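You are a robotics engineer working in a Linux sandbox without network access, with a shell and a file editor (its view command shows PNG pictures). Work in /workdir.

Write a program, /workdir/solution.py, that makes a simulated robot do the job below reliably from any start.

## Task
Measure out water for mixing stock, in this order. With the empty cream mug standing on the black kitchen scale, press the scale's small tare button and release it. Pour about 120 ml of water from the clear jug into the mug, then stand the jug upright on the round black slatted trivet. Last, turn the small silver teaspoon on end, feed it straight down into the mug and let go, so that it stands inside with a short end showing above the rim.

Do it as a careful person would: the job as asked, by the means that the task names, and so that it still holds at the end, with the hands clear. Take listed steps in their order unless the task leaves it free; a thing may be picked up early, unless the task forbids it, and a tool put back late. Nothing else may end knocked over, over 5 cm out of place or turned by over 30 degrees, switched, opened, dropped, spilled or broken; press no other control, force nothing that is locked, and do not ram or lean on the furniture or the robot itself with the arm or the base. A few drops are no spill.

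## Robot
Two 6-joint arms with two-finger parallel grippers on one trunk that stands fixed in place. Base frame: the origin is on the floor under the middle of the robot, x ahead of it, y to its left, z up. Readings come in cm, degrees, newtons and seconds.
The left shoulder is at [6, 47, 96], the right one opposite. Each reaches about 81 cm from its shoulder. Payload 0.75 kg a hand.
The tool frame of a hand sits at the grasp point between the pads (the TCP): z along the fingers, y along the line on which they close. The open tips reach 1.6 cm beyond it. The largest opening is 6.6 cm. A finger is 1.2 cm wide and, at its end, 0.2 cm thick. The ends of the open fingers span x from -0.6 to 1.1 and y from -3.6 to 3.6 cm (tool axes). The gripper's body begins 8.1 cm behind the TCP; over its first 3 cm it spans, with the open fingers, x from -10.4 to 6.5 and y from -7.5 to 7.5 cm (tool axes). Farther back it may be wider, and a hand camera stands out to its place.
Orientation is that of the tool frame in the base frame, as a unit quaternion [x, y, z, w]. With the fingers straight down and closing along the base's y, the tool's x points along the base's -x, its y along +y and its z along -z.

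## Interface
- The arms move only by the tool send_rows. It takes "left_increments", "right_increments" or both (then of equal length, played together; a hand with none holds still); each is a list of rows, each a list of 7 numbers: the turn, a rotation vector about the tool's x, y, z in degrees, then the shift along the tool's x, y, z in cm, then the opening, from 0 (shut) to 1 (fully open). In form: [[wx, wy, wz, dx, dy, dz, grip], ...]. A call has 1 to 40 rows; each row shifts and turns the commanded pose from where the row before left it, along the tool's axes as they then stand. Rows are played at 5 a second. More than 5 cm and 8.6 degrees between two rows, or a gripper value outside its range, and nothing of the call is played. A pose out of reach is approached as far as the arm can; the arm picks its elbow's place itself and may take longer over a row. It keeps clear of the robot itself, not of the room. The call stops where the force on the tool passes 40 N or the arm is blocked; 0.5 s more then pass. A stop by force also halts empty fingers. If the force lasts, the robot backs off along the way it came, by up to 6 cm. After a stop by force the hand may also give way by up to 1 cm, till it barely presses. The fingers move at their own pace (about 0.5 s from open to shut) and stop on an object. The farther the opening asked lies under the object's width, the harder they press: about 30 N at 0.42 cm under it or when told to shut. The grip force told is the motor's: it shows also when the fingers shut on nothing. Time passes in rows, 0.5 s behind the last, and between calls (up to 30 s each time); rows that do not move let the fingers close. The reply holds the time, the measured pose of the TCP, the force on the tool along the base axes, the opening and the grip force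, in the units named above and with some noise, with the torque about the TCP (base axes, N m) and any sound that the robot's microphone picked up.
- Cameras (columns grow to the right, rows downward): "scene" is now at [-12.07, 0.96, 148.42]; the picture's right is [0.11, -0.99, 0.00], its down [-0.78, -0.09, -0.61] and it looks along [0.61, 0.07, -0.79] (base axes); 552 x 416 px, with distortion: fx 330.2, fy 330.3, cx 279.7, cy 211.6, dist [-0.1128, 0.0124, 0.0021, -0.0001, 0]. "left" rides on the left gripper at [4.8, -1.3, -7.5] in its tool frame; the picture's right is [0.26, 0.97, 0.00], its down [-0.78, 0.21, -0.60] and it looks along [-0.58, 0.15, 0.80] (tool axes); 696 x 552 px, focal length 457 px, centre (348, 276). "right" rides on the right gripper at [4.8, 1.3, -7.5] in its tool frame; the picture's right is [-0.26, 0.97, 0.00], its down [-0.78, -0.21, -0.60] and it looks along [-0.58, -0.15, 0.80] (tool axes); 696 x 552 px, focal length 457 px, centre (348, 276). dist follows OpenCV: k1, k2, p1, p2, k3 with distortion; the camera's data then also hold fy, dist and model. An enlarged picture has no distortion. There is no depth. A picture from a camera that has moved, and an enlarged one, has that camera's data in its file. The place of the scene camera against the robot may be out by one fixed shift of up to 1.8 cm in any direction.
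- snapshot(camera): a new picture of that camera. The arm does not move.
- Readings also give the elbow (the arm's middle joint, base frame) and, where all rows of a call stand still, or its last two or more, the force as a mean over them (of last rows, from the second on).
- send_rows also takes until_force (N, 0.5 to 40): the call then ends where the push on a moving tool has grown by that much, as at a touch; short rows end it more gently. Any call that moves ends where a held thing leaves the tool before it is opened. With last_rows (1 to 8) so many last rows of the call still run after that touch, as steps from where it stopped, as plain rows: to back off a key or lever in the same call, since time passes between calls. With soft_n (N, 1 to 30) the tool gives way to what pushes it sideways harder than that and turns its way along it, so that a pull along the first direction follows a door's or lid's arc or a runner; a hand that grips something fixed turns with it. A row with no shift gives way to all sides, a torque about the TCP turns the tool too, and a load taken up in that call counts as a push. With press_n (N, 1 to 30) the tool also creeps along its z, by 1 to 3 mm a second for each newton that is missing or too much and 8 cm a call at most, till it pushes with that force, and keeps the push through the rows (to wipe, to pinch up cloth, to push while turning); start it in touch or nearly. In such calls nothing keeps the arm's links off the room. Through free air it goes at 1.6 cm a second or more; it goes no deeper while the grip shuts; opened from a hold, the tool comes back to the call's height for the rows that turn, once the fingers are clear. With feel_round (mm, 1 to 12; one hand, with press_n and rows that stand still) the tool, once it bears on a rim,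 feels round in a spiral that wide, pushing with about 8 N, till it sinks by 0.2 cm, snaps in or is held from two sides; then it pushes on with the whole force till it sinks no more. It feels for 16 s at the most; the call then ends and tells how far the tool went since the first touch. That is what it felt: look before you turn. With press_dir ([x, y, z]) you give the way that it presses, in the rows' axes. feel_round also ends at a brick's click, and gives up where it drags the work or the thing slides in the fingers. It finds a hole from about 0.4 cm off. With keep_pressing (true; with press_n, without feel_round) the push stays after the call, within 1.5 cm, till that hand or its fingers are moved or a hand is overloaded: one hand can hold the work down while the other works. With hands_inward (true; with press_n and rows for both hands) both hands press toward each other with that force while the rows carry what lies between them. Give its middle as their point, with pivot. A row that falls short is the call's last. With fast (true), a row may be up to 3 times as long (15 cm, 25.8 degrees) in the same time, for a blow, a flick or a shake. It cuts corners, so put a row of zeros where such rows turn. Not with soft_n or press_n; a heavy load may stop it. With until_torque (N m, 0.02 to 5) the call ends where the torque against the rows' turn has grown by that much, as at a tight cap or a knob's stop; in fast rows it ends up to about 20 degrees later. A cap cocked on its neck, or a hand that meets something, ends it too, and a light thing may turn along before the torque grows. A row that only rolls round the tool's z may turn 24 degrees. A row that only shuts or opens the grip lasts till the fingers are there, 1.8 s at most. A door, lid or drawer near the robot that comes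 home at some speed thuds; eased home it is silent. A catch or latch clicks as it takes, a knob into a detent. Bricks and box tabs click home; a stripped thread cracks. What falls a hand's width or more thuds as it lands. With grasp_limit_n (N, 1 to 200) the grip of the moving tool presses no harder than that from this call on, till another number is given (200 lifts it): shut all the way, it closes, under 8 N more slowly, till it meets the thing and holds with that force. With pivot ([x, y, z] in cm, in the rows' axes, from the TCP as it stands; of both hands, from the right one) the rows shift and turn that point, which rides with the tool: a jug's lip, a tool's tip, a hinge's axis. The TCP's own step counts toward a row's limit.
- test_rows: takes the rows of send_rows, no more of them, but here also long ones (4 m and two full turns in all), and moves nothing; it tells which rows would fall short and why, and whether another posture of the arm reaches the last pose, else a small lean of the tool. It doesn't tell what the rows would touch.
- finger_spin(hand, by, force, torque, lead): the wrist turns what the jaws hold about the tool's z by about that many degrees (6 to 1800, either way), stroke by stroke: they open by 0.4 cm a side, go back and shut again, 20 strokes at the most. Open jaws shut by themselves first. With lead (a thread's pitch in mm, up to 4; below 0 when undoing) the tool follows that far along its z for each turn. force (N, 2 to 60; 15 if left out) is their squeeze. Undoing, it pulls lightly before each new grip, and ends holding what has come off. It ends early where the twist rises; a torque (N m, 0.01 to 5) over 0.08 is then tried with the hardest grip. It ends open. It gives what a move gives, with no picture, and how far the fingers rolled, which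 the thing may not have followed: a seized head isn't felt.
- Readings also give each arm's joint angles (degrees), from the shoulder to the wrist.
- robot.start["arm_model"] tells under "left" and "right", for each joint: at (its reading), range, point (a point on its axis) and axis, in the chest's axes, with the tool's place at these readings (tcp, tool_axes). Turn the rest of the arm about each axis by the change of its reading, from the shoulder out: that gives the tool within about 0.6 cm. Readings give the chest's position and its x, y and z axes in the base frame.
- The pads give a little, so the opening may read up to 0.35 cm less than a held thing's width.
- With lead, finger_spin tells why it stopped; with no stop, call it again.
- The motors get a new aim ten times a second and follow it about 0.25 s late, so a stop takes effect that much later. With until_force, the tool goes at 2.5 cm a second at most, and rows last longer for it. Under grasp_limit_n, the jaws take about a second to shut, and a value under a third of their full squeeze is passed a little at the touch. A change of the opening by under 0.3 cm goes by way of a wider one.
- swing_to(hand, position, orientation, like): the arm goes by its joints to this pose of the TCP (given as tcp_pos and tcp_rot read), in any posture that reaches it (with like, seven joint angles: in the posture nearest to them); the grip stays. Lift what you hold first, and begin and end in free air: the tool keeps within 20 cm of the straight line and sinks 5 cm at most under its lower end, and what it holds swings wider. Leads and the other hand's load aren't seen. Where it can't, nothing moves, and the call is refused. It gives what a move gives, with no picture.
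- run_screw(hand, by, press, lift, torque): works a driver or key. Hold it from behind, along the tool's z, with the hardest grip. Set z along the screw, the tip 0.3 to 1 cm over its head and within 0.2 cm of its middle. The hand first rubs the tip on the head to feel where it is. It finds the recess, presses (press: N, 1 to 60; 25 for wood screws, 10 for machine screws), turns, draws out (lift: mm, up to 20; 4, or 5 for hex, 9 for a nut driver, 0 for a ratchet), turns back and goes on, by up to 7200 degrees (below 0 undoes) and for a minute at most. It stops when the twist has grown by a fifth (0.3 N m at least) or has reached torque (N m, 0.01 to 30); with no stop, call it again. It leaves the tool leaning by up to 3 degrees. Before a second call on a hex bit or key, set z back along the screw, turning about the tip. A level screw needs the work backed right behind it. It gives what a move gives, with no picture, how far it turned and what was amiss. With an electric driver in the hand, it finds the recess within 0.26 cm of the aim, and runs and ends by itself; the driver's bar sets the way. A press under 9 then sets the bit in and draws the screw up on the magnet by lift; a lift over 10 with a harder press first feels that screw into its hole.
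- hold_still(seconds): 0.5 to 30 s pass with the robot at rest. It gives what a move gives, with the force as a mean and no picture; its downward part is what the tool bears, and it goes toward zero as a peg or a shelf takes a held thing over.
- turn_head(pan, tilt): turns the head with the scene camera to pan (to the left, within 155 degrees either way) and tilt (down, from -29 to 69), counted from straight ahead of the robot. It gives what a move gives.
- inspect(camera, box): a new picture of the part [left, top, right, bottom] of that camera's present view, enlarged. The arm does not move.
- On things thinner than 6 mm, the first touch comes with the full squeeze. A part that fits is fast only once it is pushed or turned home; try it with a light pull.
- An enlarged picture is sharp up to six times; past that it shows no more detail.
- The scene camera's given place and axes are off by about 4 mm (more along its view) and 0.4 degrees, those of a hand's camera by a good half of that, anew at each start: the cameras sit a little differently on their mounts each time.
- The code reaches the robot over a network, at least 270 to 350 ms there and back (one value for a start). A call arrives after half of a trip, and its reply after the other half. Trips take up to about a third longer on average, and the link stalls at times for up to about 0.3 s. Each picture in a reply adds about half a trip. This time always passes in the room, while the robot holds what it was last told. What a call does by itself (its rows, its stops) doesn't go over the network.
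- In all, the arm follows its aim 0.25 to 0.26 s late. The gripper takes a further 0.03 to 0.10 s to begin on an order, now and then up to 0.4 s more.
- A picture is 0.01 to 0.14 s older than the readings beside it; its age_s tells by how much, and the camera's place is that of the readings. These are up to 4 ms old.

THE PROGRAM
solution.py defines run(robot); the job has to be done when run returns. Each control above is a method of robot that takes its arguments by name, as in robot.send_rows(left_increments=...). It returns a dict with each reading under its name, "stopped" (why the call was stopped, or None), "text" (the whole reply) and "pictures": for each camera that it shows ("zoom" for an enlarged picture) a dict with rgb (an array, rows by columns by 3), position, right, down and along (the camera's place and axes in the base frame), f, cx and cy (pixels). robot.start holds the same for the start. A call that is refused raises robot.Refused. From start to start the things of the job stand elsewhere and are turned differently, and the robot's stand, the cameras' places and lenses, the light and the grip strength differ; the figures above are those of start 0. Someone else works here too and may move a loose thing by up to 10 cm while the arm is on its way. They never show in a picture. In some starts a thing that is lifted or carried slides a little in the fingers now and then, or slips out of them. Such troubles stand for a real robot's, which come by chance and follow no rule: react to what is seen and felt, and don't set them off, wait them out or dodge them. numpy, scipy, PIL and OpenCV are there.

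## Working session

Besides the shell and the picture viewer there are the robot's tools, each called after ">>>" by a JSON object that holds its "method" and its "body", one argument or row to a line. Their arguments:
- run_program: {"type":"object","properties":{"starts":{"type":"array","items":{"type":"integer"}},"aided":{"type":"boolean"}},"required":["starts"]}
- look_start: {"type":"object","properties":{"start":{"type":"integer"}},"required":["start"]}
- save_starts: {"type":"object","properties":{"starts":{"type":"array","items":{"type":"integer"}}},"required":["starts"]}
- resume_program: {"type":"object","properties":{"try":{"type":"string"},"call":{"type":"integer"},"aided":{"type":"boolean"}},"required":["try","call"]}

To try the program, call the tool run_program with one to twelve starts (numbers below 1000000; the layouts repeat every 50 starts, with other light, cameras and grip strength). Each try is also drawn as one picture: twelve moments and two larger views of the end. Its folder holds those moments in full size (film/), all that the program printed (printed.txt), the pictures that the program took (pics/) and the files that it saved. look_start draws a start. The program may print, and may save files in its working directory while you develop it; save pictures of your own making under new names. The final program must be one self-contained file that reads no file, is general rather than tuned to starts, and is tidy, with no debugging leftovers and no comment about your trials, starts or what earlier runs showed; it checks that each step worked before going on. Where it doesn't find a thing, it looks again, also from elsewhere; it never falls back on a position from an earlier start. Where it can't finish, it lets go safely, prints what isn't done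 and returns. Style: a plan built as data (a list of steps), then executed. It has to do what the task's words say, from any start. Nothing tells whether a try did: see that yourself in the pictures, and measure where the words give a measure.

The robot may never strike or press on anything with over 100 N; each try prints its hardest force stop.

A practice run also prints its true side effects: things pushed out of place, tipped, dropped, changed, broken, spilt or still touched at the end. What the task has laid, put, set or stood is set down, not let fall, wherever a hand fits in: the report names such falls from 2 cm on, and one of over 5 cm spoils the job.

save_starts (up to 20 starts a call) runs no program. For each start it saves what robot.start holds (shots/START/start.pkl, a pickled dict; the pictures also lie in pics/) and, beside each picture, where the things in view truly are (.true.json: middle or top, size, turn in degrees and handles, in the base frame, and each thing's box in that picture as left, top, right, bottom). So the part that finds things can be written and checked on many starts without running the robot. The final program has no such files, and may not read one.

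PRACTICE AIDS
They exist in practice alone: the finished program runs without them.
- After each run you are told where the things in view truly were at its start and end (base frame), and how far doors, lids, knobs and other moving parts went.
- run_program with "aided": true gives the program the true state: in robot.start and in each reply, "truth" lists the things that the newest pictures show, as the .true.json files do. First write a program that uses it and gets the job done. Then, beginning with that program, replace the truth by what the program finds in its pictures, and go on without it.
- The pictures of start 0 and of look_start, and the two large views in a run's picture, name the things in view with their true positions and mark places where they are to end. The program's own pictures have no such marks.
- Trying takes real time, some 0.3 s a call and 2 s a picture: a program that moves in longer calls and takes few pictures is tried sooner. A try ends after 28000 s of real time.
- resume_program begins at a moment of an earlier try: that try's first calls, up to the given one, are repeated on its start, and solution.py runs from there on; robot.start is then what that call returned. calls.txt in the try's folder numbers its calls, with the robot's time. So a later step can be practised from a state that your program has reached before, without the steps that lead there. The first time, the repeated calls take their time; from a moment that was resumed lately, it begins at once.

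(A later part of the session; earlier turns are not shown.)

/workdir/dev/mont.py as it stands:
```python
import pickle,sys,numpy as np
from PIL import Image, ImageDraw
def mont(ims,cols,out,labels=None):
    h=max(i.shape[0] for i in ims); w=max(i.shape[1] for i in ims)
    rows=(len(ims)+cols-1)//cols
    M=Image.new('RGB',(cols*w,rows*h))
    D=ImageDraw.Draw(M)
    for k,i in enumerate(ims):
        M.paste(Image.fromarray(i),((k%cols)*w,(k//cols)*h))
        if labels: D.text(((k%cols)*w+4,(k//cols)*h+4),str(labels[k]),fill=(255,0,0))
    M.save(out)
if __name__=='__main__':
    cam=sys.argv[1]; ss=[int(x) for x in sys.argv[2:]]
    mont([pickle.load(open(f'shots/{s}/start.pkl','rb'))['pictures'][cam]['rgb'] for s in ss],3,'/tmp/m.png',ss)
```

View /tmp/m.png

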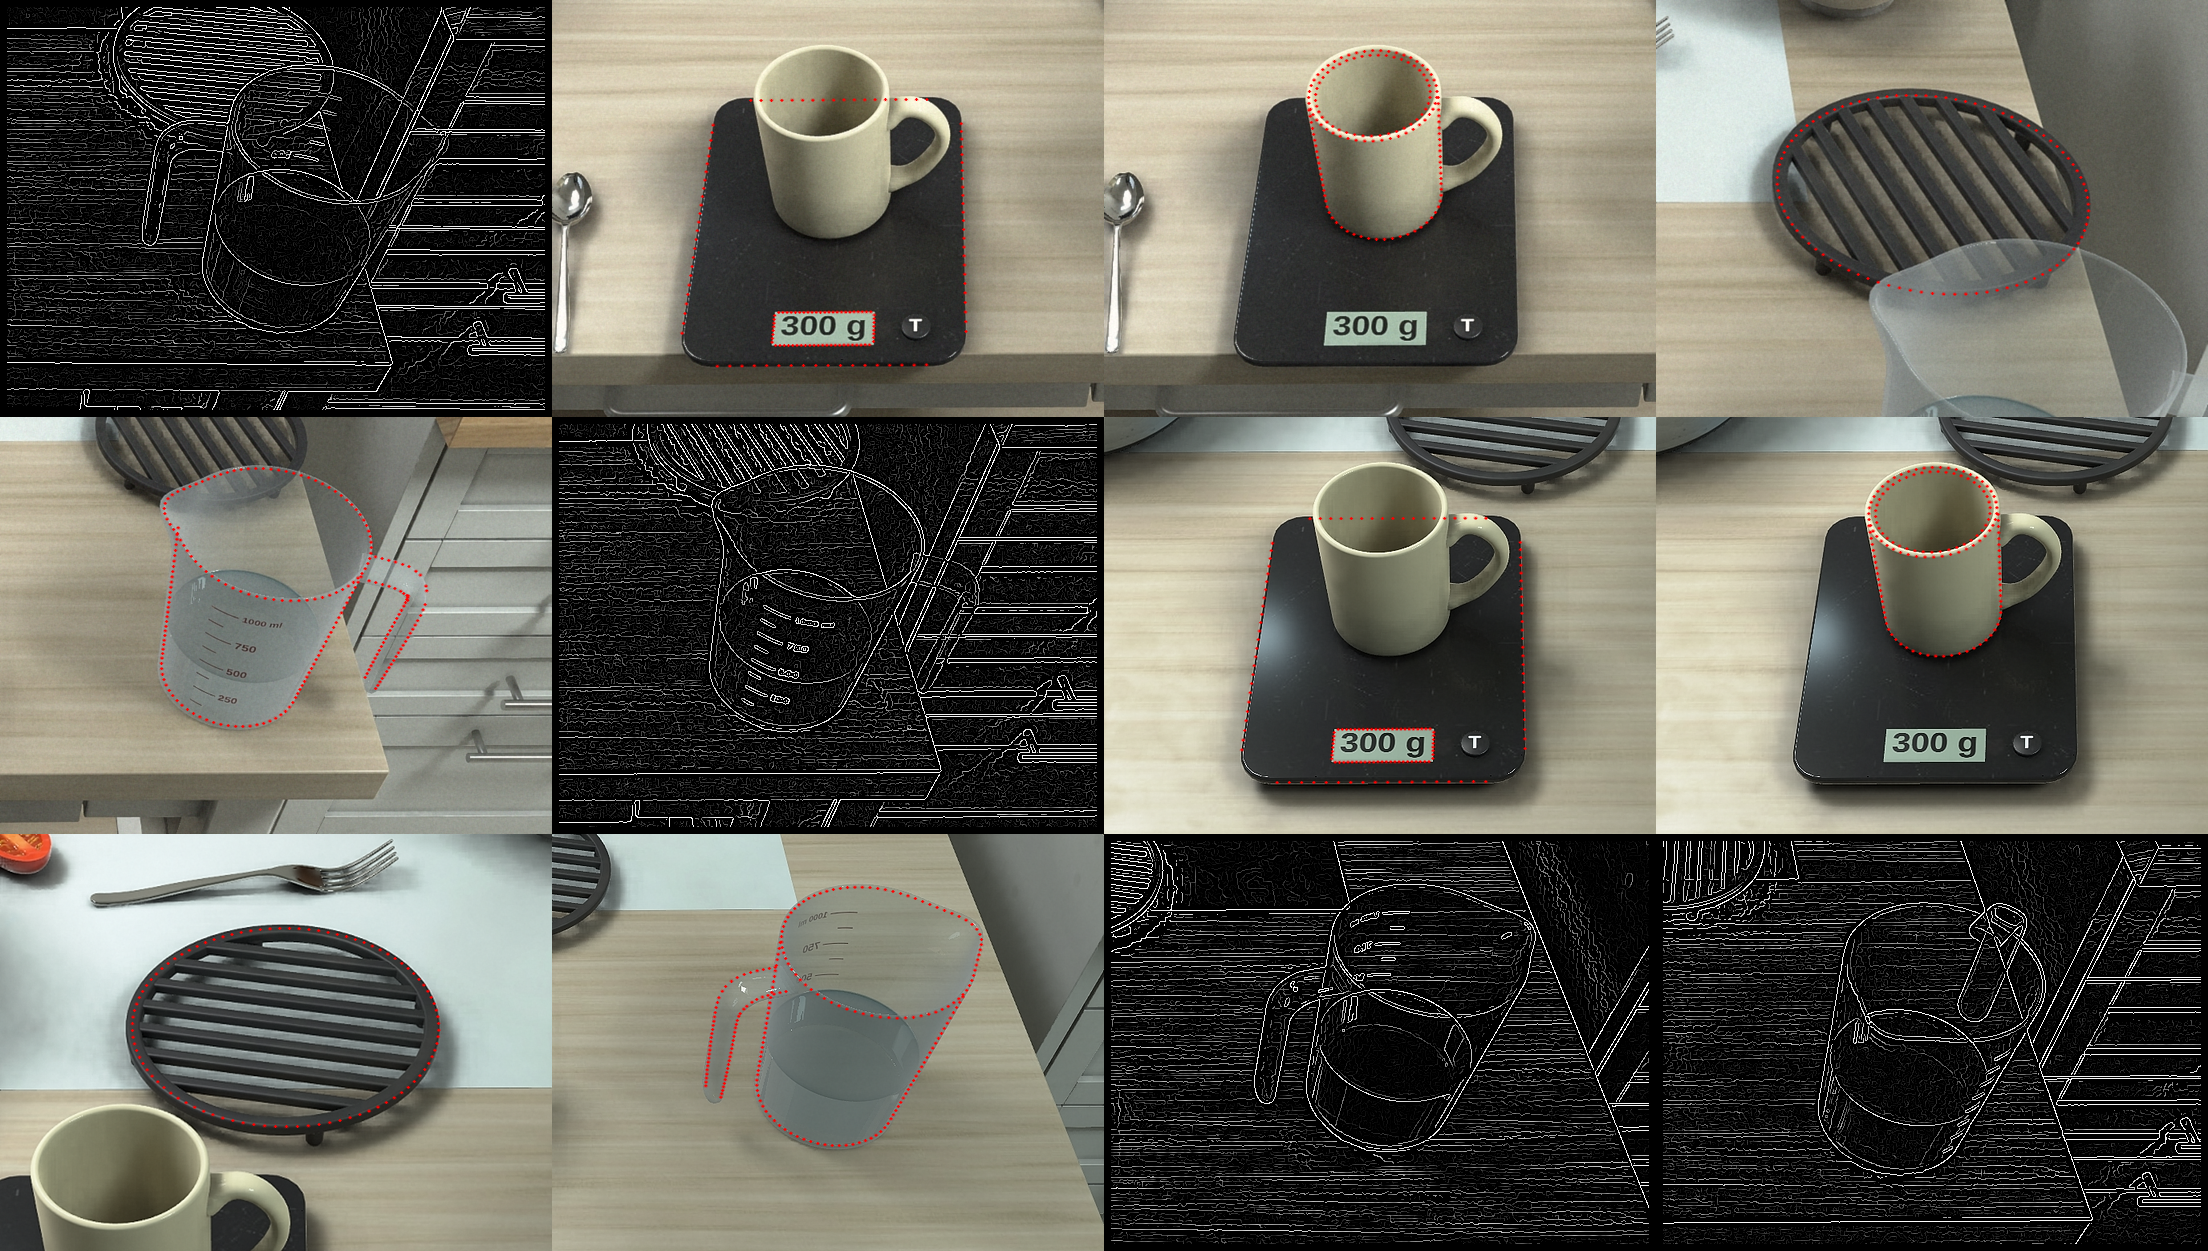

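```bash
cd /workdir && ls src dev && cat src/00_head.py src/10_geom.py src/20_view.py
```

```text
dev:
L.py
base.py
collect.py
devlib.py
ds.py
kin.py
mf.py
mont.py
t1.py
t2.py
t3.py
tab.py
util.py

src:
00_head.py
10_geom.py
20_view.py
30_shapes.py
40_arm.py
from functools import cached_property

import cv2
import numpy as np
from scipy.spatial.transform import Rotation

# ---------------------------------------------------------------- frames


def shift(x=0.0, y=0.0, z=0.0):
    frame = np.eye(4)
    frame[:3, 3] = x, y, z
    return frame


def turn(vector):
    """The frame turned by a rotation vector given in degrees."""
    frame = np.eye(4)
    frame[:3, :3] = cv2.Rodrigues(np.radians(np.asarray(vector, float)))[0]
    return frame


def turn_x(angle):
    return turn([angle, 0, 0])


def turn_y(angle):
    return turn([0, angle, 0])


def turn_z(angle):
    return turn([0, 0, angle])


def place(frame):
    return frame[:3, 3]


def carry(frame, points):
    return np.asarray(points, float) @ frame[:3, :3].T + place(frame)


def inverse(frame):
    return np.linalg.inv(frame)


def turn_between(first, second):
    """The rotation vector, in the first frame's axes, that leads to the second."""
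    return Rotation.from_matrix(first[:3, :3].T @ second[:3, :3]).as_rotvec(degrees=True)


def distance(first, second):
    return float(np.linalg.norm(place(first) - place(second)))


def heading(frame):
    return float(np.degrees(np.arctan2(frame[1, 0], frame[0, 0])))


def lean(frame):
    return float(np.degrees(np.arccos(np.clip(frame[2, 2], -1, 1))))


def wrap(angle):
    return (angle + 180.0) % 360.0 - 180.0


def unit(vectors):
    return vectors / (np.linalg.norm(vectors, axis=-1, keepdims=True) + 1e-9)


def between(first, second, step, swing):
    """Frames on the straight way to the second, at most step cm and swing degrees apart."""
    vector = turn_between(first, second)
    count = int(np.ceil(max(distance(first, second) / step, np.linalg.norm(vector) / swing, 1)))
    way = place(second) - place(first)
    return [shift(*(way * k / count)) @ first @ turn(vector * k / count) for k in range(1, count + 1)]

# ---------------------------------------------------------------- pictures

COLOUR_PLANES = np.float32([[0.33, -0.75, 0.9], [0.33, -0.75, -0.9], [0.33, 1.5, 0.0]])


class View:
    """A picture with its camera; hulls are the robot's parts that may hide things in it."""

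    def __init__(self, picture, hulls=()):
        self.rgb = np.asarray(picture["rgb"])
        self.size = np.array(self.rgb.shape[1::-1])
        self.eye = np.asarray(picture["position"], float)
        self.axes = np.array([picture["right"], picture["down"], picture["along"]], float)
        self.focal = np.array([picture["f"], picture.get("fy", picture["f"])])
        self.centre = np.array([picture["cx"], picture["cy"]]) - 0.5
        self.dist = picture.get("dist")
        self.hulls = hulls
        self.fields = {}

    def project(self, points):
        local = (np.asarray(points, float) - self.eye) @ self.axes.T
        flat = local[..., :2] / np.maximum(local[..., 2:], 0.5)
        if self.dist is not None:
            square = np.minimum((flat**2).sum(-1, keepdims=True), 2.5)
            flat = flat * (1 + self.dist[0] * square + self.dist[1] * square**2)
        return flat * self.focal + self.centre

    def on_level(self, pixels, height):
        """Where the rays through these pixels of an undistorted picture meet a level plane."""
        flat = (np.asarray(pixels, float) - self.centre) / self.focal
        rays = flat @ self.axes[:2] + self.axes[2]
        return self.eye + rays * (height - self.eye[2]) / rays[..., 2:]

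    def pixels_per_cm(self, point):
        return self.focal[0] / max((np.asarray(point) - self.eye) @ self.axes[2], 1.0)

    @staticmethod
    def sample(image, pixels):
        grid = np.clip(pixels, -1e4, 1e4).astype(np.float32)
        return cv2.remap(image, grid[..., 0], grid[..., 1], cv2.INTER_LINEAR)

    def flattened(self, frame, length, width, cell):
        """The frame's xy plane as seen from above: rows run along its x and columns along its y."""
        rows, columns = np.meshgrid(np.arange(cell - length, length, 2 * cell) / 2,
                                    np.arange(cell - width, width, 2 * cell) / 2, indexing="ij")
        points = carry(frame, np.dstack([rows, columns, 0 * rows]))
        return self.sample(self.rgb, self.project(points)).astype(np.float32), points

    @cached_property
    def open_part(self):
        """1 where the picture is neither its border nor covered by the robot."""
        mask = np.zeros(self.rgb.shape[:2], np.uint8)
        mask[3:-3, 3:-3] = 1
        for hull in self.hulls:
            ahead = hull[(hull - self.eye) @ self.axes[2] > 1.0]
            if len(ahead) > 3:
                corners = cv2.convexHull(np.clip(self.project(ahead), -1e4, 1e4).astype(np.int32))
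                cv2.fillConvexPoly(mask, corners, 0)
        return cv2.erode(mask, np.ones((9, 9), np.uint8)).astype(np.float32)

    @cached_property
    def edges(self):
        """Thin edges as doubled-angle vectors; faint and strong edges come out nearly equally long."""
        planes = cv2.GaussianBlur(self.rgb.astype(np.float32), (0, 0), 1.0) @ COLOUR_PLANES
        across = cv2.Sobel(planes, cv2.CV_32F, 1, 0, scale=0.125)
        down = cv2.Sobel(planes, cv2.CV_32F, 0, 1, scale=0.125)
        doubled = np.dstack([(across**2 - down**2).sum(2), 2 * (across * down).sum(2)])
        power = np.hypot(doubled[..., 0], doubled[..., 1])
        angle = np.arctan2(doubled[..., 1], doubled[..., 0]) / 2
        grid = np.dstack(np.meshgrid(np.arange(self.size[0]), np.arange(self.size[1])))
        normal = np.dstack([np.cos(angle), np.sin(angle)])
        crest = (power >= self.sample(power, grid + normal)) & (power > self.sample(power, grid - normal))
        floor = 4 * np.median(power) + 0.5
        return (doubled * (crest * self.open_part / (power + floor))[..., None]).astype(np.float32)

    def agreement(self, pixels, normals, blur):
        """About 1 where an edge with that normal lies within blur pixels, 0 or less where none does."""
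        if blur not in self.fields:
            self.fields[blur] = cv2.GaussianBlur(self.edges, (0, 0), blur) * np.float32(2.5 * blur)
        field = self.sample(self.fields[blur], pixels)
        cosine, sine = normals[..., 0], normals[..., 1]
        along = field[..., 0] * (cosine**2 - sine**2) + field[..., 1] * 2 * cosine * sine
        askew = field[..., 1] * (cosine**2 - sine**2) - field[..., 0] * 2 * cosine * sine
        return np.clip(along - 0.7 * np.abs(askew), -0.15, 1.0)

    def trace(self, points, tangents):
        """Pixels and picture normals of points on curves."""
        pixels = self.project(points)
        along = unit(self.project(points + 0.05 * tangents) - pixels)
        return pixels, along[..., ::-1] * [1, -1]


def scan(view, outline, frames, blur, thin=1):
    """How well an outline, as it looks in the first frame, matches the picture in each of the frames."""
    points, tangents = (part[::thin] for part in outline(carry(inverse(frames[0]), view.eye)))
    scores = []
    for first in range(0, len(frames), 2000):
        turns, places = frames[first:first + 2000, :3, :3], frames[first:first + 2000, None, :3, 3]
        pixels, normals = view.trace(points @ turns.swapaxes(1, 2) + places, tangents @ turns.swapaxes(1, 2))
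        seen = view.sample(view.open_part, pixels).sum(1)
        scores.append(view.agreement(pixels, normals, blur).sum(1) / np.maximum(seen, 0.4 * len(points)))
    return np.concatenate(scores)


def displaced(frame, pivot, changes):
    """The frame after each change: a turn about the pivot in degrees, then a shift, in base axes."""
    changes = np.atleast_2d(changes)
    moves = np.tile(np.eye(4), (len(changes), 1, 1))
    moves[:, :3, :3] = Rotation.from_rotvec(changes[:, :3], degrees=True).as_matrix()
    moves[:, :3, 3] = pivot - moves[:, :3, :3] @ pivot + changes[:, 3:]
    return moves @ frame


def refine(view, outline, guess, pivot, spread, change, reach):
    """Pulls the outline onto the nearest edges, held to the guess by its spread; gives the change."""
    for window in np.geomspace(max(reach, 1.5), 1.5, 9):
        frame = displaced(guess, pivot, change)[0]
        points, tangents = outline(carry(inverse(frame), view.eye))
        points = carry(frame, points)
        pixels, normals = view.trace(points, tangents @ frame[:3, :3].T)
        steps = np.arange(-int(2.5 * window) - 1, int(2.5 * window) + 2)
        match = view.agreement(pixels[:, None] + steps[:, None] * normals[:, None], normals[:, None], 0.8)
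        votes = np.maximum(match, 0)**2 * np.exp(-0.5 * (steps / window)**2)
        total = votes.sum(1) + 1e-6
        offsets = votes @ steps / total
        scatter = votes @ steps**2 / total - offsets**2
        weights = total / (total + 0.5) / (scatter + 0.3 * window**2 + 0.3 * offsets**2) / 6
        nudges = displaced(np.eye(4), pivot + change[3:], np.diag(0.01 * spread))
        slopes = np.array([((view.project(carry(nudge, points)) - pixels) * normals).sum(1) * 100
                           for nudge in nudges])
        held = change / np.maximum(spread, 1e-9)
        change = change + spread * np.linalg.solve((slopes * weights) @ slopes.T + np.eye(6),
                                                   (slopes * weights) @ offsets - held)
    return change


def locate(view, outline, guess, spread, pivot=None, draws=1500):
    """The best fitting frame near the guess and its match; spread holds three angles and three lengths."""
    spread = np.asarray(spread, float)
    pivot = place(guess) if pivot is None else pivot
    blur = float(np.clip(round(0.25 * view.pixels_per_cm(pivot)), 2, 8))
    scaled = np.vstack([np.zeros(6), np.random.default_rng(0).normal(size=(draws, 6))]) * (spread > 0)
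    scores = scan(view, outline, displaced(guess, pivot, scaled * spread), blur, thin=2)
    fits = []
    for index in np.argsort(0.003 * (scaled**2).sum(1) - scores)[:5]:
        change = refine(view, outline, guess, pivot, spread, scaled[index] * spread, 1.5 * blur)
        frames = displaced(guess, pivot, change)
        match = scan(view, outline, frames, 1.5)[0]
        fits.append((match - 0.003 * ((change / np.maximum(spread, 1e-9))**2).sum(), frames[0], match))
    return max(fits, key=lambda fit: fit[0])[1:]
```

```bash
cd /workdir && cat src/30_shapes.py src/40_arm.py
```

```text
# ---------------------------------------------------------------- shapes of the things
# An outline takes the eye's place in the thing's own frame and gives points and tangents of its edges.

TABLE = 85.0
JUG_RIM, JUG_FOOT, JUG_HEIGHT, JUG_SPOUT = 6.0, 5.0, 14.5, 1.15
JUG_LIP = np.array([-JUG_RIM - JUG_SPOUT, 0, JUG_HEIGHT])
JUG_HANDLE = np.array([[6.2, 13.45, 0.5, 1.0], [7.0, 13.45, 0.5, 1.0], [7.8, 13.45, 0.5, 1.0], [8.6, 13.3, 0.52, 1.05],
                       [9.3, 12.8, 0.55, 1.1], [9.65, 12.0, 0.55, 1.1], [9.7, 11.0, 0.55, 1.1],
                       [9.55, 8.0, 0.55, 1.1], [9.4, 5.0, 0.5, 1.0], [9.3, 3.0, 0.45, 0.85]])
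MUG_RADIUS, MUG_BORE, MUG_HEIGHT, MUG_FLOOR = 3.9, 3.45, 9.5, 0.7
SCALE_HEIGHT, SCALE_LENGTH, SCALE_WIDTH = 1.8, 22.0, 17.0
DISPLAY = shift(-8.6, 0, SCALE_HEIGHT + 0.05)
DISPLAY_HEIGHT, DISPLAY_WIDTH = 2.4, 6.0
BUTTON = shift(-8.6, -5.5, SCALE_HEIGHT + 0.3)
TRIVET_RADIUS, TRIVET_HEIGHT = 9.0, 1.8
SPOON_LENGTH = 14.0


def curve(points, spacing):
    """Evenly spaced rows along a chain of rows whose first three columns are a place, with its tangents."""
    points = np.asarray(points, float)
    run = np.concatenate([[0], np.cumsum(np.linalg.norm(np.diff(points[:, :3], axis=0), axis=1))])
    stops = np.linspace(0, run[-1], max(int(run[-1] / spacing), 1) + 1)
    even = np.column_stack([np.interp(stops, run, column) for column in points.T])
    return (even[1:] + even[:-1]) / 2, unit(np.diff(even[:, :3], axis=0))


def ring(radius, height, angles):
    angles = np.radians(angles)
    return np.column_stack([radius * np.cos(angles), radius * np.sin(angles), height + 0 * angles])


def joined(*curves):
    return tuple(np.vstack(parts) for parts in zip(*curves))


FULL_TURN = np.arange(0, 361, 5.0)


def cone_edges(eye, foot, top, height, spacing):
    """The two flanks and the near side of the foot of an upright cone."""
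    facing = np.degrees(np.arctan2(eye[1], eye[0]))
    half = np.degrees(np.arccos(np.clip((foot + (top - foot) * eye[2] / height) / np.hypot(*eye[:2]), -0.9, 0.98)))
    flanks = [curve(np.vstack([ring(foot, 0.3, [angle]), ring(top, height, [angle])]), spacing)
              for angle in (facing - half, facing + half)]
    return joined(*flanks, curve(ring(foot, 0.25, facing + np.linspace(-half, half, 24)), spacing))


def jug_body_outline(eye):
    return joined(curve(ring(JUG_RIM - 0.05, JUG_HEIGHT, FULL_TURN), 0.6),
                  cone_edges(eye, JUG_FOOT, JUG_RIM - 0.05, JUG_HEIGHT - 0.7, 0.6))


def jug_handle_outline(eye):
    out, up, thick, wide = JUG_HANDLE.T
    spine, tangents = curve(np.column_stack([out, 0 * out, up, thick, wide]), 0.4)
    across = np.cross(tangents, [0, 1, 0]) * spine[:, 3:4]
    sideways = np.array([0, 1, 0]) * spine[:, 4:5]
    outward = np.cross(tangents, eye - spine[:, :3])
    share = unit(np.column_stack([(across * outward).sum(1), (sideways * outward).sum(1)]))
    bulge = across * share[:, :1] + sideways * share[:, 1:]
    return joined((spine[:, :3] + bulge, tangents), (spine[:, :3] - bulge, tangents))


def jug_outline(eye):
    radius = JUG_RIM + JUG_SPOUT * np.exp(-((FULL_TURN - 180) / 19)**2)
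    return joined(curve(ring(radius, JUG_HEIGHT - 0.05, FULL_TURN), 0.5),
                  cone_edges(eye, JUG_FOOT, JUG_RIM - 0.05, JUG_HEIGHT - 0.7, 0.5), jug_handle_outline(eye))


def mug_outline(eye):
    return joined(curve(ring(MUG_RADIUS - 0.05, MUG_HEIGHT - 0.1, FULL_TURN), 0.5),
                  curve(ring(MUG_BORE, MUG_HEIGHT - 0.1, FULL_TURN), 0.5),
                  cone_edges(eye, MUG_RADIUS - 0.1, MUG_RADIUS, MUG_HEIGHT - 0.3, 0.5))


def trivet_outline(eye):
    return joined(curve(ring(TRIVET_RADIUS - 0.05, TRIVET_HEIGHT - 0.3, FULL_TURN), 0.6))


def rectangle(frame, length, width, corner, spacing):
    x, y = length / 2, width / 2
    sides = [[(-x, corner - y, 0), (-x, y - corner, 0)], [(x, corner - y, 0), (x, y - corner, 0)],
             [(corner - x, -y, 0), (x - corner, -y, 0)], [(corner - x, y, 0), (x - corner, y, 0)]]
    return joined(*[curve(carry(frame, side), spacing) for side in sides])


def display_outline(eye):
    return rectangle(DISPLAY, DISPLAY_HEIGHT, DISPLAY_WIDTH, 0.1, 0.25)


def scale_outline(eye):
    return joined(display_outline(eye), rectangle(shift(z=SCALE_HEIGHT - 0.3), SCALE_LENGTH, SCALE_WIDTH, 2.0, 0.7))

# ---------------------------------------------------------------- arms

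SHOULDERS = {"left": np.array([6.0, 47.0, 96.0]), "right": np.array([6.0, -47.0, 96.0])}
JOINT_SIGNS = {"left": np.array([-1, 1, 1, -1, 1, -1]), "right": np.ones(6)}
JOINT_LOW = np.array([-175.0, -104.0, 2.0, -175.0, 0.0, -175.0])
JOINT_HIGH = np.array([175.0, 70.0, 178.0, 175.0, 126.0, 175.0])
UPPER_ARM, FOREARM, HAND, ELBOW_OFFSET = 30.59, 30.0, 20.0, 11.25
FULL_OPENING = 6.6
FINGERTIP = 1.6
FINGERS_DOWN = turn_y(180)


def arm_frames(side, joints):
    """The frames of elbow and tool at these joint angles."""
    base, shoulder, elbow, roll, pitch, spin = joints
    upper = shift(*SHOULDERS[side]) @ turn_z(base) @ turn_y(shoulder + ELBOW_OFFSET) @ shift(z=UPPER_ARM)
    lower = upper @ turn_y(elbow - ELBOW_OFFSET)
    return lower, lower @ shift(z=FOREARM) @ turn_z(roll) @ turn_y(pitch) @ turn_z(spin) @ shift(z=HAND)


def joints_for(side, tool, near=None):
    """Joint angles for a tool frame, counted on from those near; the elbow is stretched if it is too far."""
    wrist = carry(tool, [0, 0, -HAND]) - SHOULDERS[side]
    span = np.clip(np.linalg.norm(wrist), 1.0, UPPER_ARM + FOREARM)
    base = np.degrees(np.arctan2(wrist[1], wrist[0]))
    slope = np.degrees(np.arctan2(np.hypot(wrist[0], wrist[1]), wrist[2]))
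    upper = slope - np.degrees(np.arccos(min(1, (UPPER_ARM**2 + span**2 - FOREARM**2) / (2 * UPPER_ARM * span))))
    lower = slope + np.degrees(np.arccos(min(1, (FOREARM**2 + span**2 - UPPER_ARM**2) / (2 * FOREARM * span))))
    rest = (turn_z(base) @ turn_y(lower)).T[:3, :3] @ tool[:3, :3]
    wrist_angles = np.degrees([np.arctan2(rest[1, 2], rest[0, 2]), np.arccos(np.clip(rest[2, 2], -1, 1)),
                               np.arctan2(rest[2, 1], -rest[2, 0])])
    joints = np.array([base, upper - ELBOW_OFFSET, lower - upper + ELBOW_OFFSET, *wrist_angles])
    return joints if near is None else near + wrap(joints - near)


def joint_room(side, way, joints=None):
    """The least room, in degrees, to a joint's limit, a straight wrist or a stretched elbow on a way."""
    room = np.inf
    for tool in way:
        joints = joints_for(side, tool, joints)
        room = min(room, (joints - JOINT_LOW).min(), (JOINT_HIGH - joints).min(),
                   joints[4] - 8, (joints[2] - ELBOW_OFFSET - 8) / 2)
    return float(room)


def hand_points(opening):
    """Points on the outside of the gripper, in tool axes."""
    half = opening / 2
    finger = [(-0.6, half, 1.6), (0.6, half, 1.6), (-1.9, half + 1.6, -2.5), (1.7, half + 1.6, -2.5),
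              (-3.0, half + 2.7, -5.5), (2.8, half + 2.7, -5.5)]
    body = [(x, y, z) for x in (-2.5, 2.5) for y in (2.5, 5.0, 7.5) for z in (-8.1, -11.0)]
    body += [(6.5, 2.0, -7.5), (4.5, 2.0, -6.5), (-6.5, 2.2, -9.0), (-10.4, 2.2, -9.5), (-10.4, 2.2, -13.0)]
    body += [(x, 3.0, z) for x in (-3.5, 3.5) for z in (-15.0, -19.0, -23.0)]
    points = np.array(finger + body)
    return np.vstack([points, points * [1, -1, 1]])


def clearance(points, obstacles):
    """The least distance from points to upright cylinders, each (middle, radius, top)."""
    least = np.inf
    for middle, radius, top in obstacles:
        beside = np.linalg.norm(points[:, :2] - middle[:2], axis=1) - radius
        above = points[:, 2] - top
        outside = np.hypot(np.maximum(beside, 0), np.maximum(above, 0))
        least = min(least, (outside + np.minimum(np.maximum(beside, above), 0)).min())
    return float(least)


class Arm:
    """One arm. Moves are counted from the measured pose, so the arm's lag never makes it overshoot."""

    def __init__(self, cell, side):
        self.cell, self.side = cell, side
        self.opening = self.width

    def reading(self, name):
        return self.cell.readings[f"{self.side}_{name}"]

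    @property
    def tool(self):
        frame = shift(*self.reading("tcp_pos"))
        frame[:3, :3] = Rotation.from_quat(self.reading("tcp_rot")).as_matrix()
        return frame

    @property
    def joints(self):
        return np.delete(self.reading("joint angles"), 2) * JOINT_SIGNS[self.side]

    @property
    def width(self):
        return self.reading("width")

    def play(self, way, **options):
        """Sends one row for each frame of the way; tells why the robot stopped, or None."""
        rows, last = [], self.tool
        grip = float(np.clip(self.opening / FULL_OPENING, 0, 1))
        for frame in way:
            rows.append([*map(float, turn_between(last, frame)), *map(float, place(inverse(last) @ frame)), grip])
            last = frame
        for first in range(0, len(rows), 40):
            rows_now = {f"{self.side}_increments": rows[first:first + 40]}
            stopped = self.cell.call("send_rows", **rows_now, **options)["stopped"]
            if stopped:
                return stopped
        return None

    def route(self, goals, step, swing):
        way = [self.tool]
        for goal in goals:
            way += between(way[-1], goal, step, swing)
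        return way[1:]

    def move(self, *goals, step=2.5, swing=6.0):
        """Goes straight through the goals in free air."""
        stopped = self.play(self.route(goals, step, swing))
        if stopped:
            raise Trouble(f"the {self.side} arm was stopped: {stopped}")

    def settle(self, goal, within=0.2, tries=3, step=1.0, swing=3.0):
        """Goes to the goal and makes up for what the soft joints fall short by."""
        for _ in range(tries):
            if distance(self.tool, goal) < within and np.linalg.norm(turn_between(self.tool, goal)) < 4 * within:
                return
            self.move(goal, step=step, swing=swing)

    def travel(self, goal, step=3.0, swing=7.0):
        """Goes to the goal joint by joint, which unwinds the wrist; both ends must be high."""
        start, end = self.joints, joints_for(self.side, goal)
        count = int(np.abs(end - start).max() / swing) + 1
        way = [arm_frames(self.side, start + (end - start) * k / count)[1] for k in range(1, count + 1)]
        self.move(*way, step=step, swing=swing + 1)

    def rise(self, height):
        """Goes straight up to that height, or as near to it as the joints allow."""
        for lift in np.arange(height - place(self.tool)[2], 0.5, -2.0):
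            goal = shift(z=lift) @ self.tool
            if joint_room(self.side, self.route([goal], 3, 6), self.joints) > 0:
                self.move(goal)
                return

    def grip(self, opening):
        self.opening = opening
        self.play([self.tool] * 3)
```

```bash
cd /workdir && cat dev/L.py dev/ds.py dev/collect.py dev/util.py; ls runs
```

```text
import glob,sys
sys.path.insert(0,'/workdir/dev')
for _f in sorted(glob.glob('/workdir/src/*.py')): exec(open(_f).read())
from ds import sets,show
import time,pickle,json
np.set_printoptions(precision=2, suppress=True, linewidth=170)
def draw(view,outline,frame,col=(255,0,0),im=None):
    im=view.rgb.copy() if im is None else im
    p,t=outline(carry(inverse(frame),view.eye))
    for u in view.project(carry(frame,p)): cv2.circle(im,(int(round(u[0]*8)),int(round(u[1]*8))),7,col,-1,cv2.LINE_AA,3)
    return im
def tjug(T): j=T['water jug']; return shift(*j['centre'][:2],j['foot_top_z'][0])@turn_z(j['yaw'])@shift(-1.65)
def tscale(T): return shift(*T['kitchen scale']['centre'][:2],85)
def tmug(T): m=T['mug']; return shift(*m['centre'][:2],86.8)@turn_z(m['yaw'])@shift(-1.85)
def ttriv(T): return shift(*T['trivet']['centre'][:2],85)
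def tspoon(T): m=T['teaspoon']; return shift(*m['centre'][:2],85)@turn_z(m['yaw'])
import pickle,glob,sys,numpy as np
sys.path.insert(0,'/workdir/dev')
from mont import mont
import cv2
def sets(pat='008'): return {int(f.split('start')[1].split('/')[0]):pickle.load(open(f,'rb')) for f in sorted(glob.glob(f'/workdir/runs/{pat}_start*/data.pkl'))}
def show(ims,cols=4,sc=1,labels=None,out='/tmp/m.png'):
    mont([cv2.resize(i,None,fx=sc,fy=sc,interpolation=cv2.INTER_AREA) if sc!=1 else i for i in ims],cols,out,labels)
class Trouble(Exception): pass
def axes(p): return np.array([p['right'],p['down'],p['along']])
def proj(p,X):
    c=(np.asarray(X,float)-p['position'])@axes(p).T
    x,y=c[...,0]/c[...,2],c[...,1]/c[...,2]
    k1,k2,p1,p2,k3=p['dist']; r2=x*x+y*y; g=1+k1*r2+k2*r2**2+k3*r2**3
    return np.stack([p['f']*x*g+p['cx'],p['f']*y*g+p['cy']],-1)
class Cell:
    def __init__(s,robot): s.robot=robot; s.readings=robot.start; s.T={}; s.data={}; s.note(robot.start)
    def note(s,r):
        if 'left_tcp_pos' in r: s.readings=r
        for t in r.get('truth') or []:
            if 'centre' in t: s.T[t['name']]=t
        return r
    def call(s,n,**k): return s.note(getattr(s.robot,n)(**k))
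    def keep(s,lab,p,tool=None): s.data[lab]=dict(pic=p,T=dict(s.T),tool=tool,readings={k:v for k,v in s.readings.items() if k not in('pictures','truth','text')}); return p
    def snap(s,c,lab,tool=None):
        p=s.keep(lab,s.call('snapshot',camera=c)['pictures'][c],tool)
        if c=='scene': s.scene=p
    def zoom(s,lab,X,rad):
        uv=proj(s.scene,X); d=rad*s.scene['f']/np.linalg.norm(np.array(X)-s.scene['position'])
        b=[max(0,uv[0]-d*1.33),max(0,uv[1]-d),min(552,uv[0]+d*1.33),min(416,uv[1]+d)]
        s.keep(lab,s.call('inspect',camera='scene',box=[int(x) for x in b])['pictures']['zoom'])
def run(robot):
    c=Cell(robot); L=Arm(c,'left'); R=Arm(c,'right')
    L.travel(shift(28,45,117)@FINGERS_DOWN); R.travel(shift(28,-45,117)@FINGERS_DOWN)
    c.call('turn_head',pan=0,tilt=52); c.snap('scene','scene')
    c.zoom('tileL',[38,25,85],30); c.zoom('tileR',[42,-20,88],30)
    C=lambda n:np.array(c.T[n]['centre'])
    c.zoom('jug',C('water jug'),14); c.zoom('scale',C('kitchen scale')+[0,0,3],13); c.zoom('trivet',C('trivet'),12); c.zoom('spoon',C('teaspoon'),9)
    b=C('kitchen scale')+[-8.6,-5.5,1.2]
    T=shift(*b)@turn_y(-22)@FINGERS_DOWN@shift(z=-1.6)
    L.opening=0; L.travel(shift(z=22)@T); L.settle(shift(z=7)@T,step=2.5); c.snap('left','button7',L.tool); L.settle(shift(z=2.5)@T); c.snap('left','button2',L.tool)
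    L.rise(110)
    sp=c.T['teaspoon']; S=shift(*sp['centre'])@turn_z(sp['yaw'])
    opts=[S@shift(-5,0,-0.7)@turn_z(f)@FINGERS_DOWN@shift(z=-1.6) for f in (0,180)]
    T=max(opts,key=lambda T:min(joint_room('left',[T]),12+(T is opts[0])))
    L.opening=6.6; L.travel(shift(z=22)@T); L.settle(shift(z=10)@T,step=2.5); c.snap('left','spoon10',L.tool); L.opening=4; L.settle(shift(z=4)@T); c.snap('left','spoon4',L.tool)
    c.snap('scene','scene2'); L.rise(110)
    j=c.T['water jug']; J=shift(*j['centre'])@turn_z(j['yaw'])@shift(-1.65,0,-7.25)
    opts=[J@shift(8.8,0,13)@turn_z(f)@turn_y(l)@FINGERS_DOWN for f in (180,0) for l in (0,15,-15)]
    T=max(opts,key=lambda T:min(joint_room('right',[T,shift(z=6)@T]),10+(T is opts[0])))
    R.travel(shift(z=12)@T); R.settle(shift(z=6)@T); c.snap('right','pinch6',R.tool)
    if -125<j['yaw']<-55:
        T=J@shift(9.8,0,9)@turn_z(90)@turn_y(-65)@FINGERS_DOWN@shift(z=2)
        print('room',joint_room('right',[T]),joints_for('right',T))
        R.rise(112); R.travel(shift(z=14)@T@shift(z=-11)); R.settle(T@shift(z=-11),step=2.5); c.snap('right','side11',R.tool); R.settle(T@shift(z=-7)); c.snap('right','side7',R.tool)
    pickle.dump(c.data,open('data.pkl','wb'))
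import json,numpy as np,cv2,pickle
from PIL import Image
def load(f):
    f=f.replace('.png','')
    c=json.load(open(f+'.json')); p={k:(np.array(v) if isinstance(v,list) else v) for k,v in c.items()}
    p['rgb']=np.array(Image.open(f+'.png').convert('RGB')); return p
def axes(p): return np.array([p['right'],p['down'],p['along']])
def proj(p,X):
    c=(np.asarray(X,float)-p['position'])@axes(p).T
    x,y=c[...,0]/c[...,2],c[...,1]/c[...,2]
    if 'dist' in p:
        k1,k2,p1,p2,k3=p['dist']; r2=x*x+y*y; g=1+k1*r2+k2*r2**2+k3*r2**3
        x,y=x*g+2*p1*x*y+p2*(r2+2*x*x),y*g+p1*(r2+2*y*y)+2*p2*x*y
    return np.stack([p['f']*x+p['cx'],p.get('fy',p['f'])*y+p['cy']],-1)
def ray(p,uv):
    uv=np.asarray(uv,float); d=np.stack([(uv[...,0]-p['cx'])/p['f'],(uv[...,1]-p['cy'])/p['f'],np.ones(uv.shape[:-1])],-1)
    return d@axes(p)
def hit(p,uv,P0,n):
    d=ray(p,uv); t=((np.array(P0)-p['position'])@n)/(d@np.array(n,float)); return p['position']+d*t[...,None]
def grid(im,sc=2,step=50,crop=None):
    x0=y0=0
    if crop: x0,y0,x1,y1=crop; im=im[y0:y1,x0:x1]
    o=cv2.resize(im,None,fx=sc,fy=sc,interpolation=cv2.INTER_CUBIC)
    for x in range(-x0%step,im.shape[1],step):
        for y in range(-y0%step,im.shape[0],step):
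            cv2.drawMarker(o,(int((x+.5)*sc),int((y+.5)*sc)),(255,0,0),cv2.MARKER_CROSS,7)
            if y<step: cv2.putText(o,str(x+x0),(int(x*sc)+3,int(y*sc)+14),0,0.4,(255,0,0))
            if x<step: cv2.putText(o,str(y+y0),(int(x*sc)+3,int(y*sc)-3),0,0.4,(255,0,0))
    return o
def save(im,f='/tmp/m.png'): Image.fromarray(im).save(f)
def truth(s):
    return {x['name']:x for c in ('left','right','scene') for x in json.load(open(f'/workdir/shots/{s}/pics/000_{c}.true.json'))['things'] if 'centre' in x}
003_start0
004_start9
005_start9
006_start9
007_start9
008_start1
008_start10
008_start11
008_start14
008_start20
008_start26
008_start29
008_start31
008_start38
008_start5
008_start7
008_start8
```

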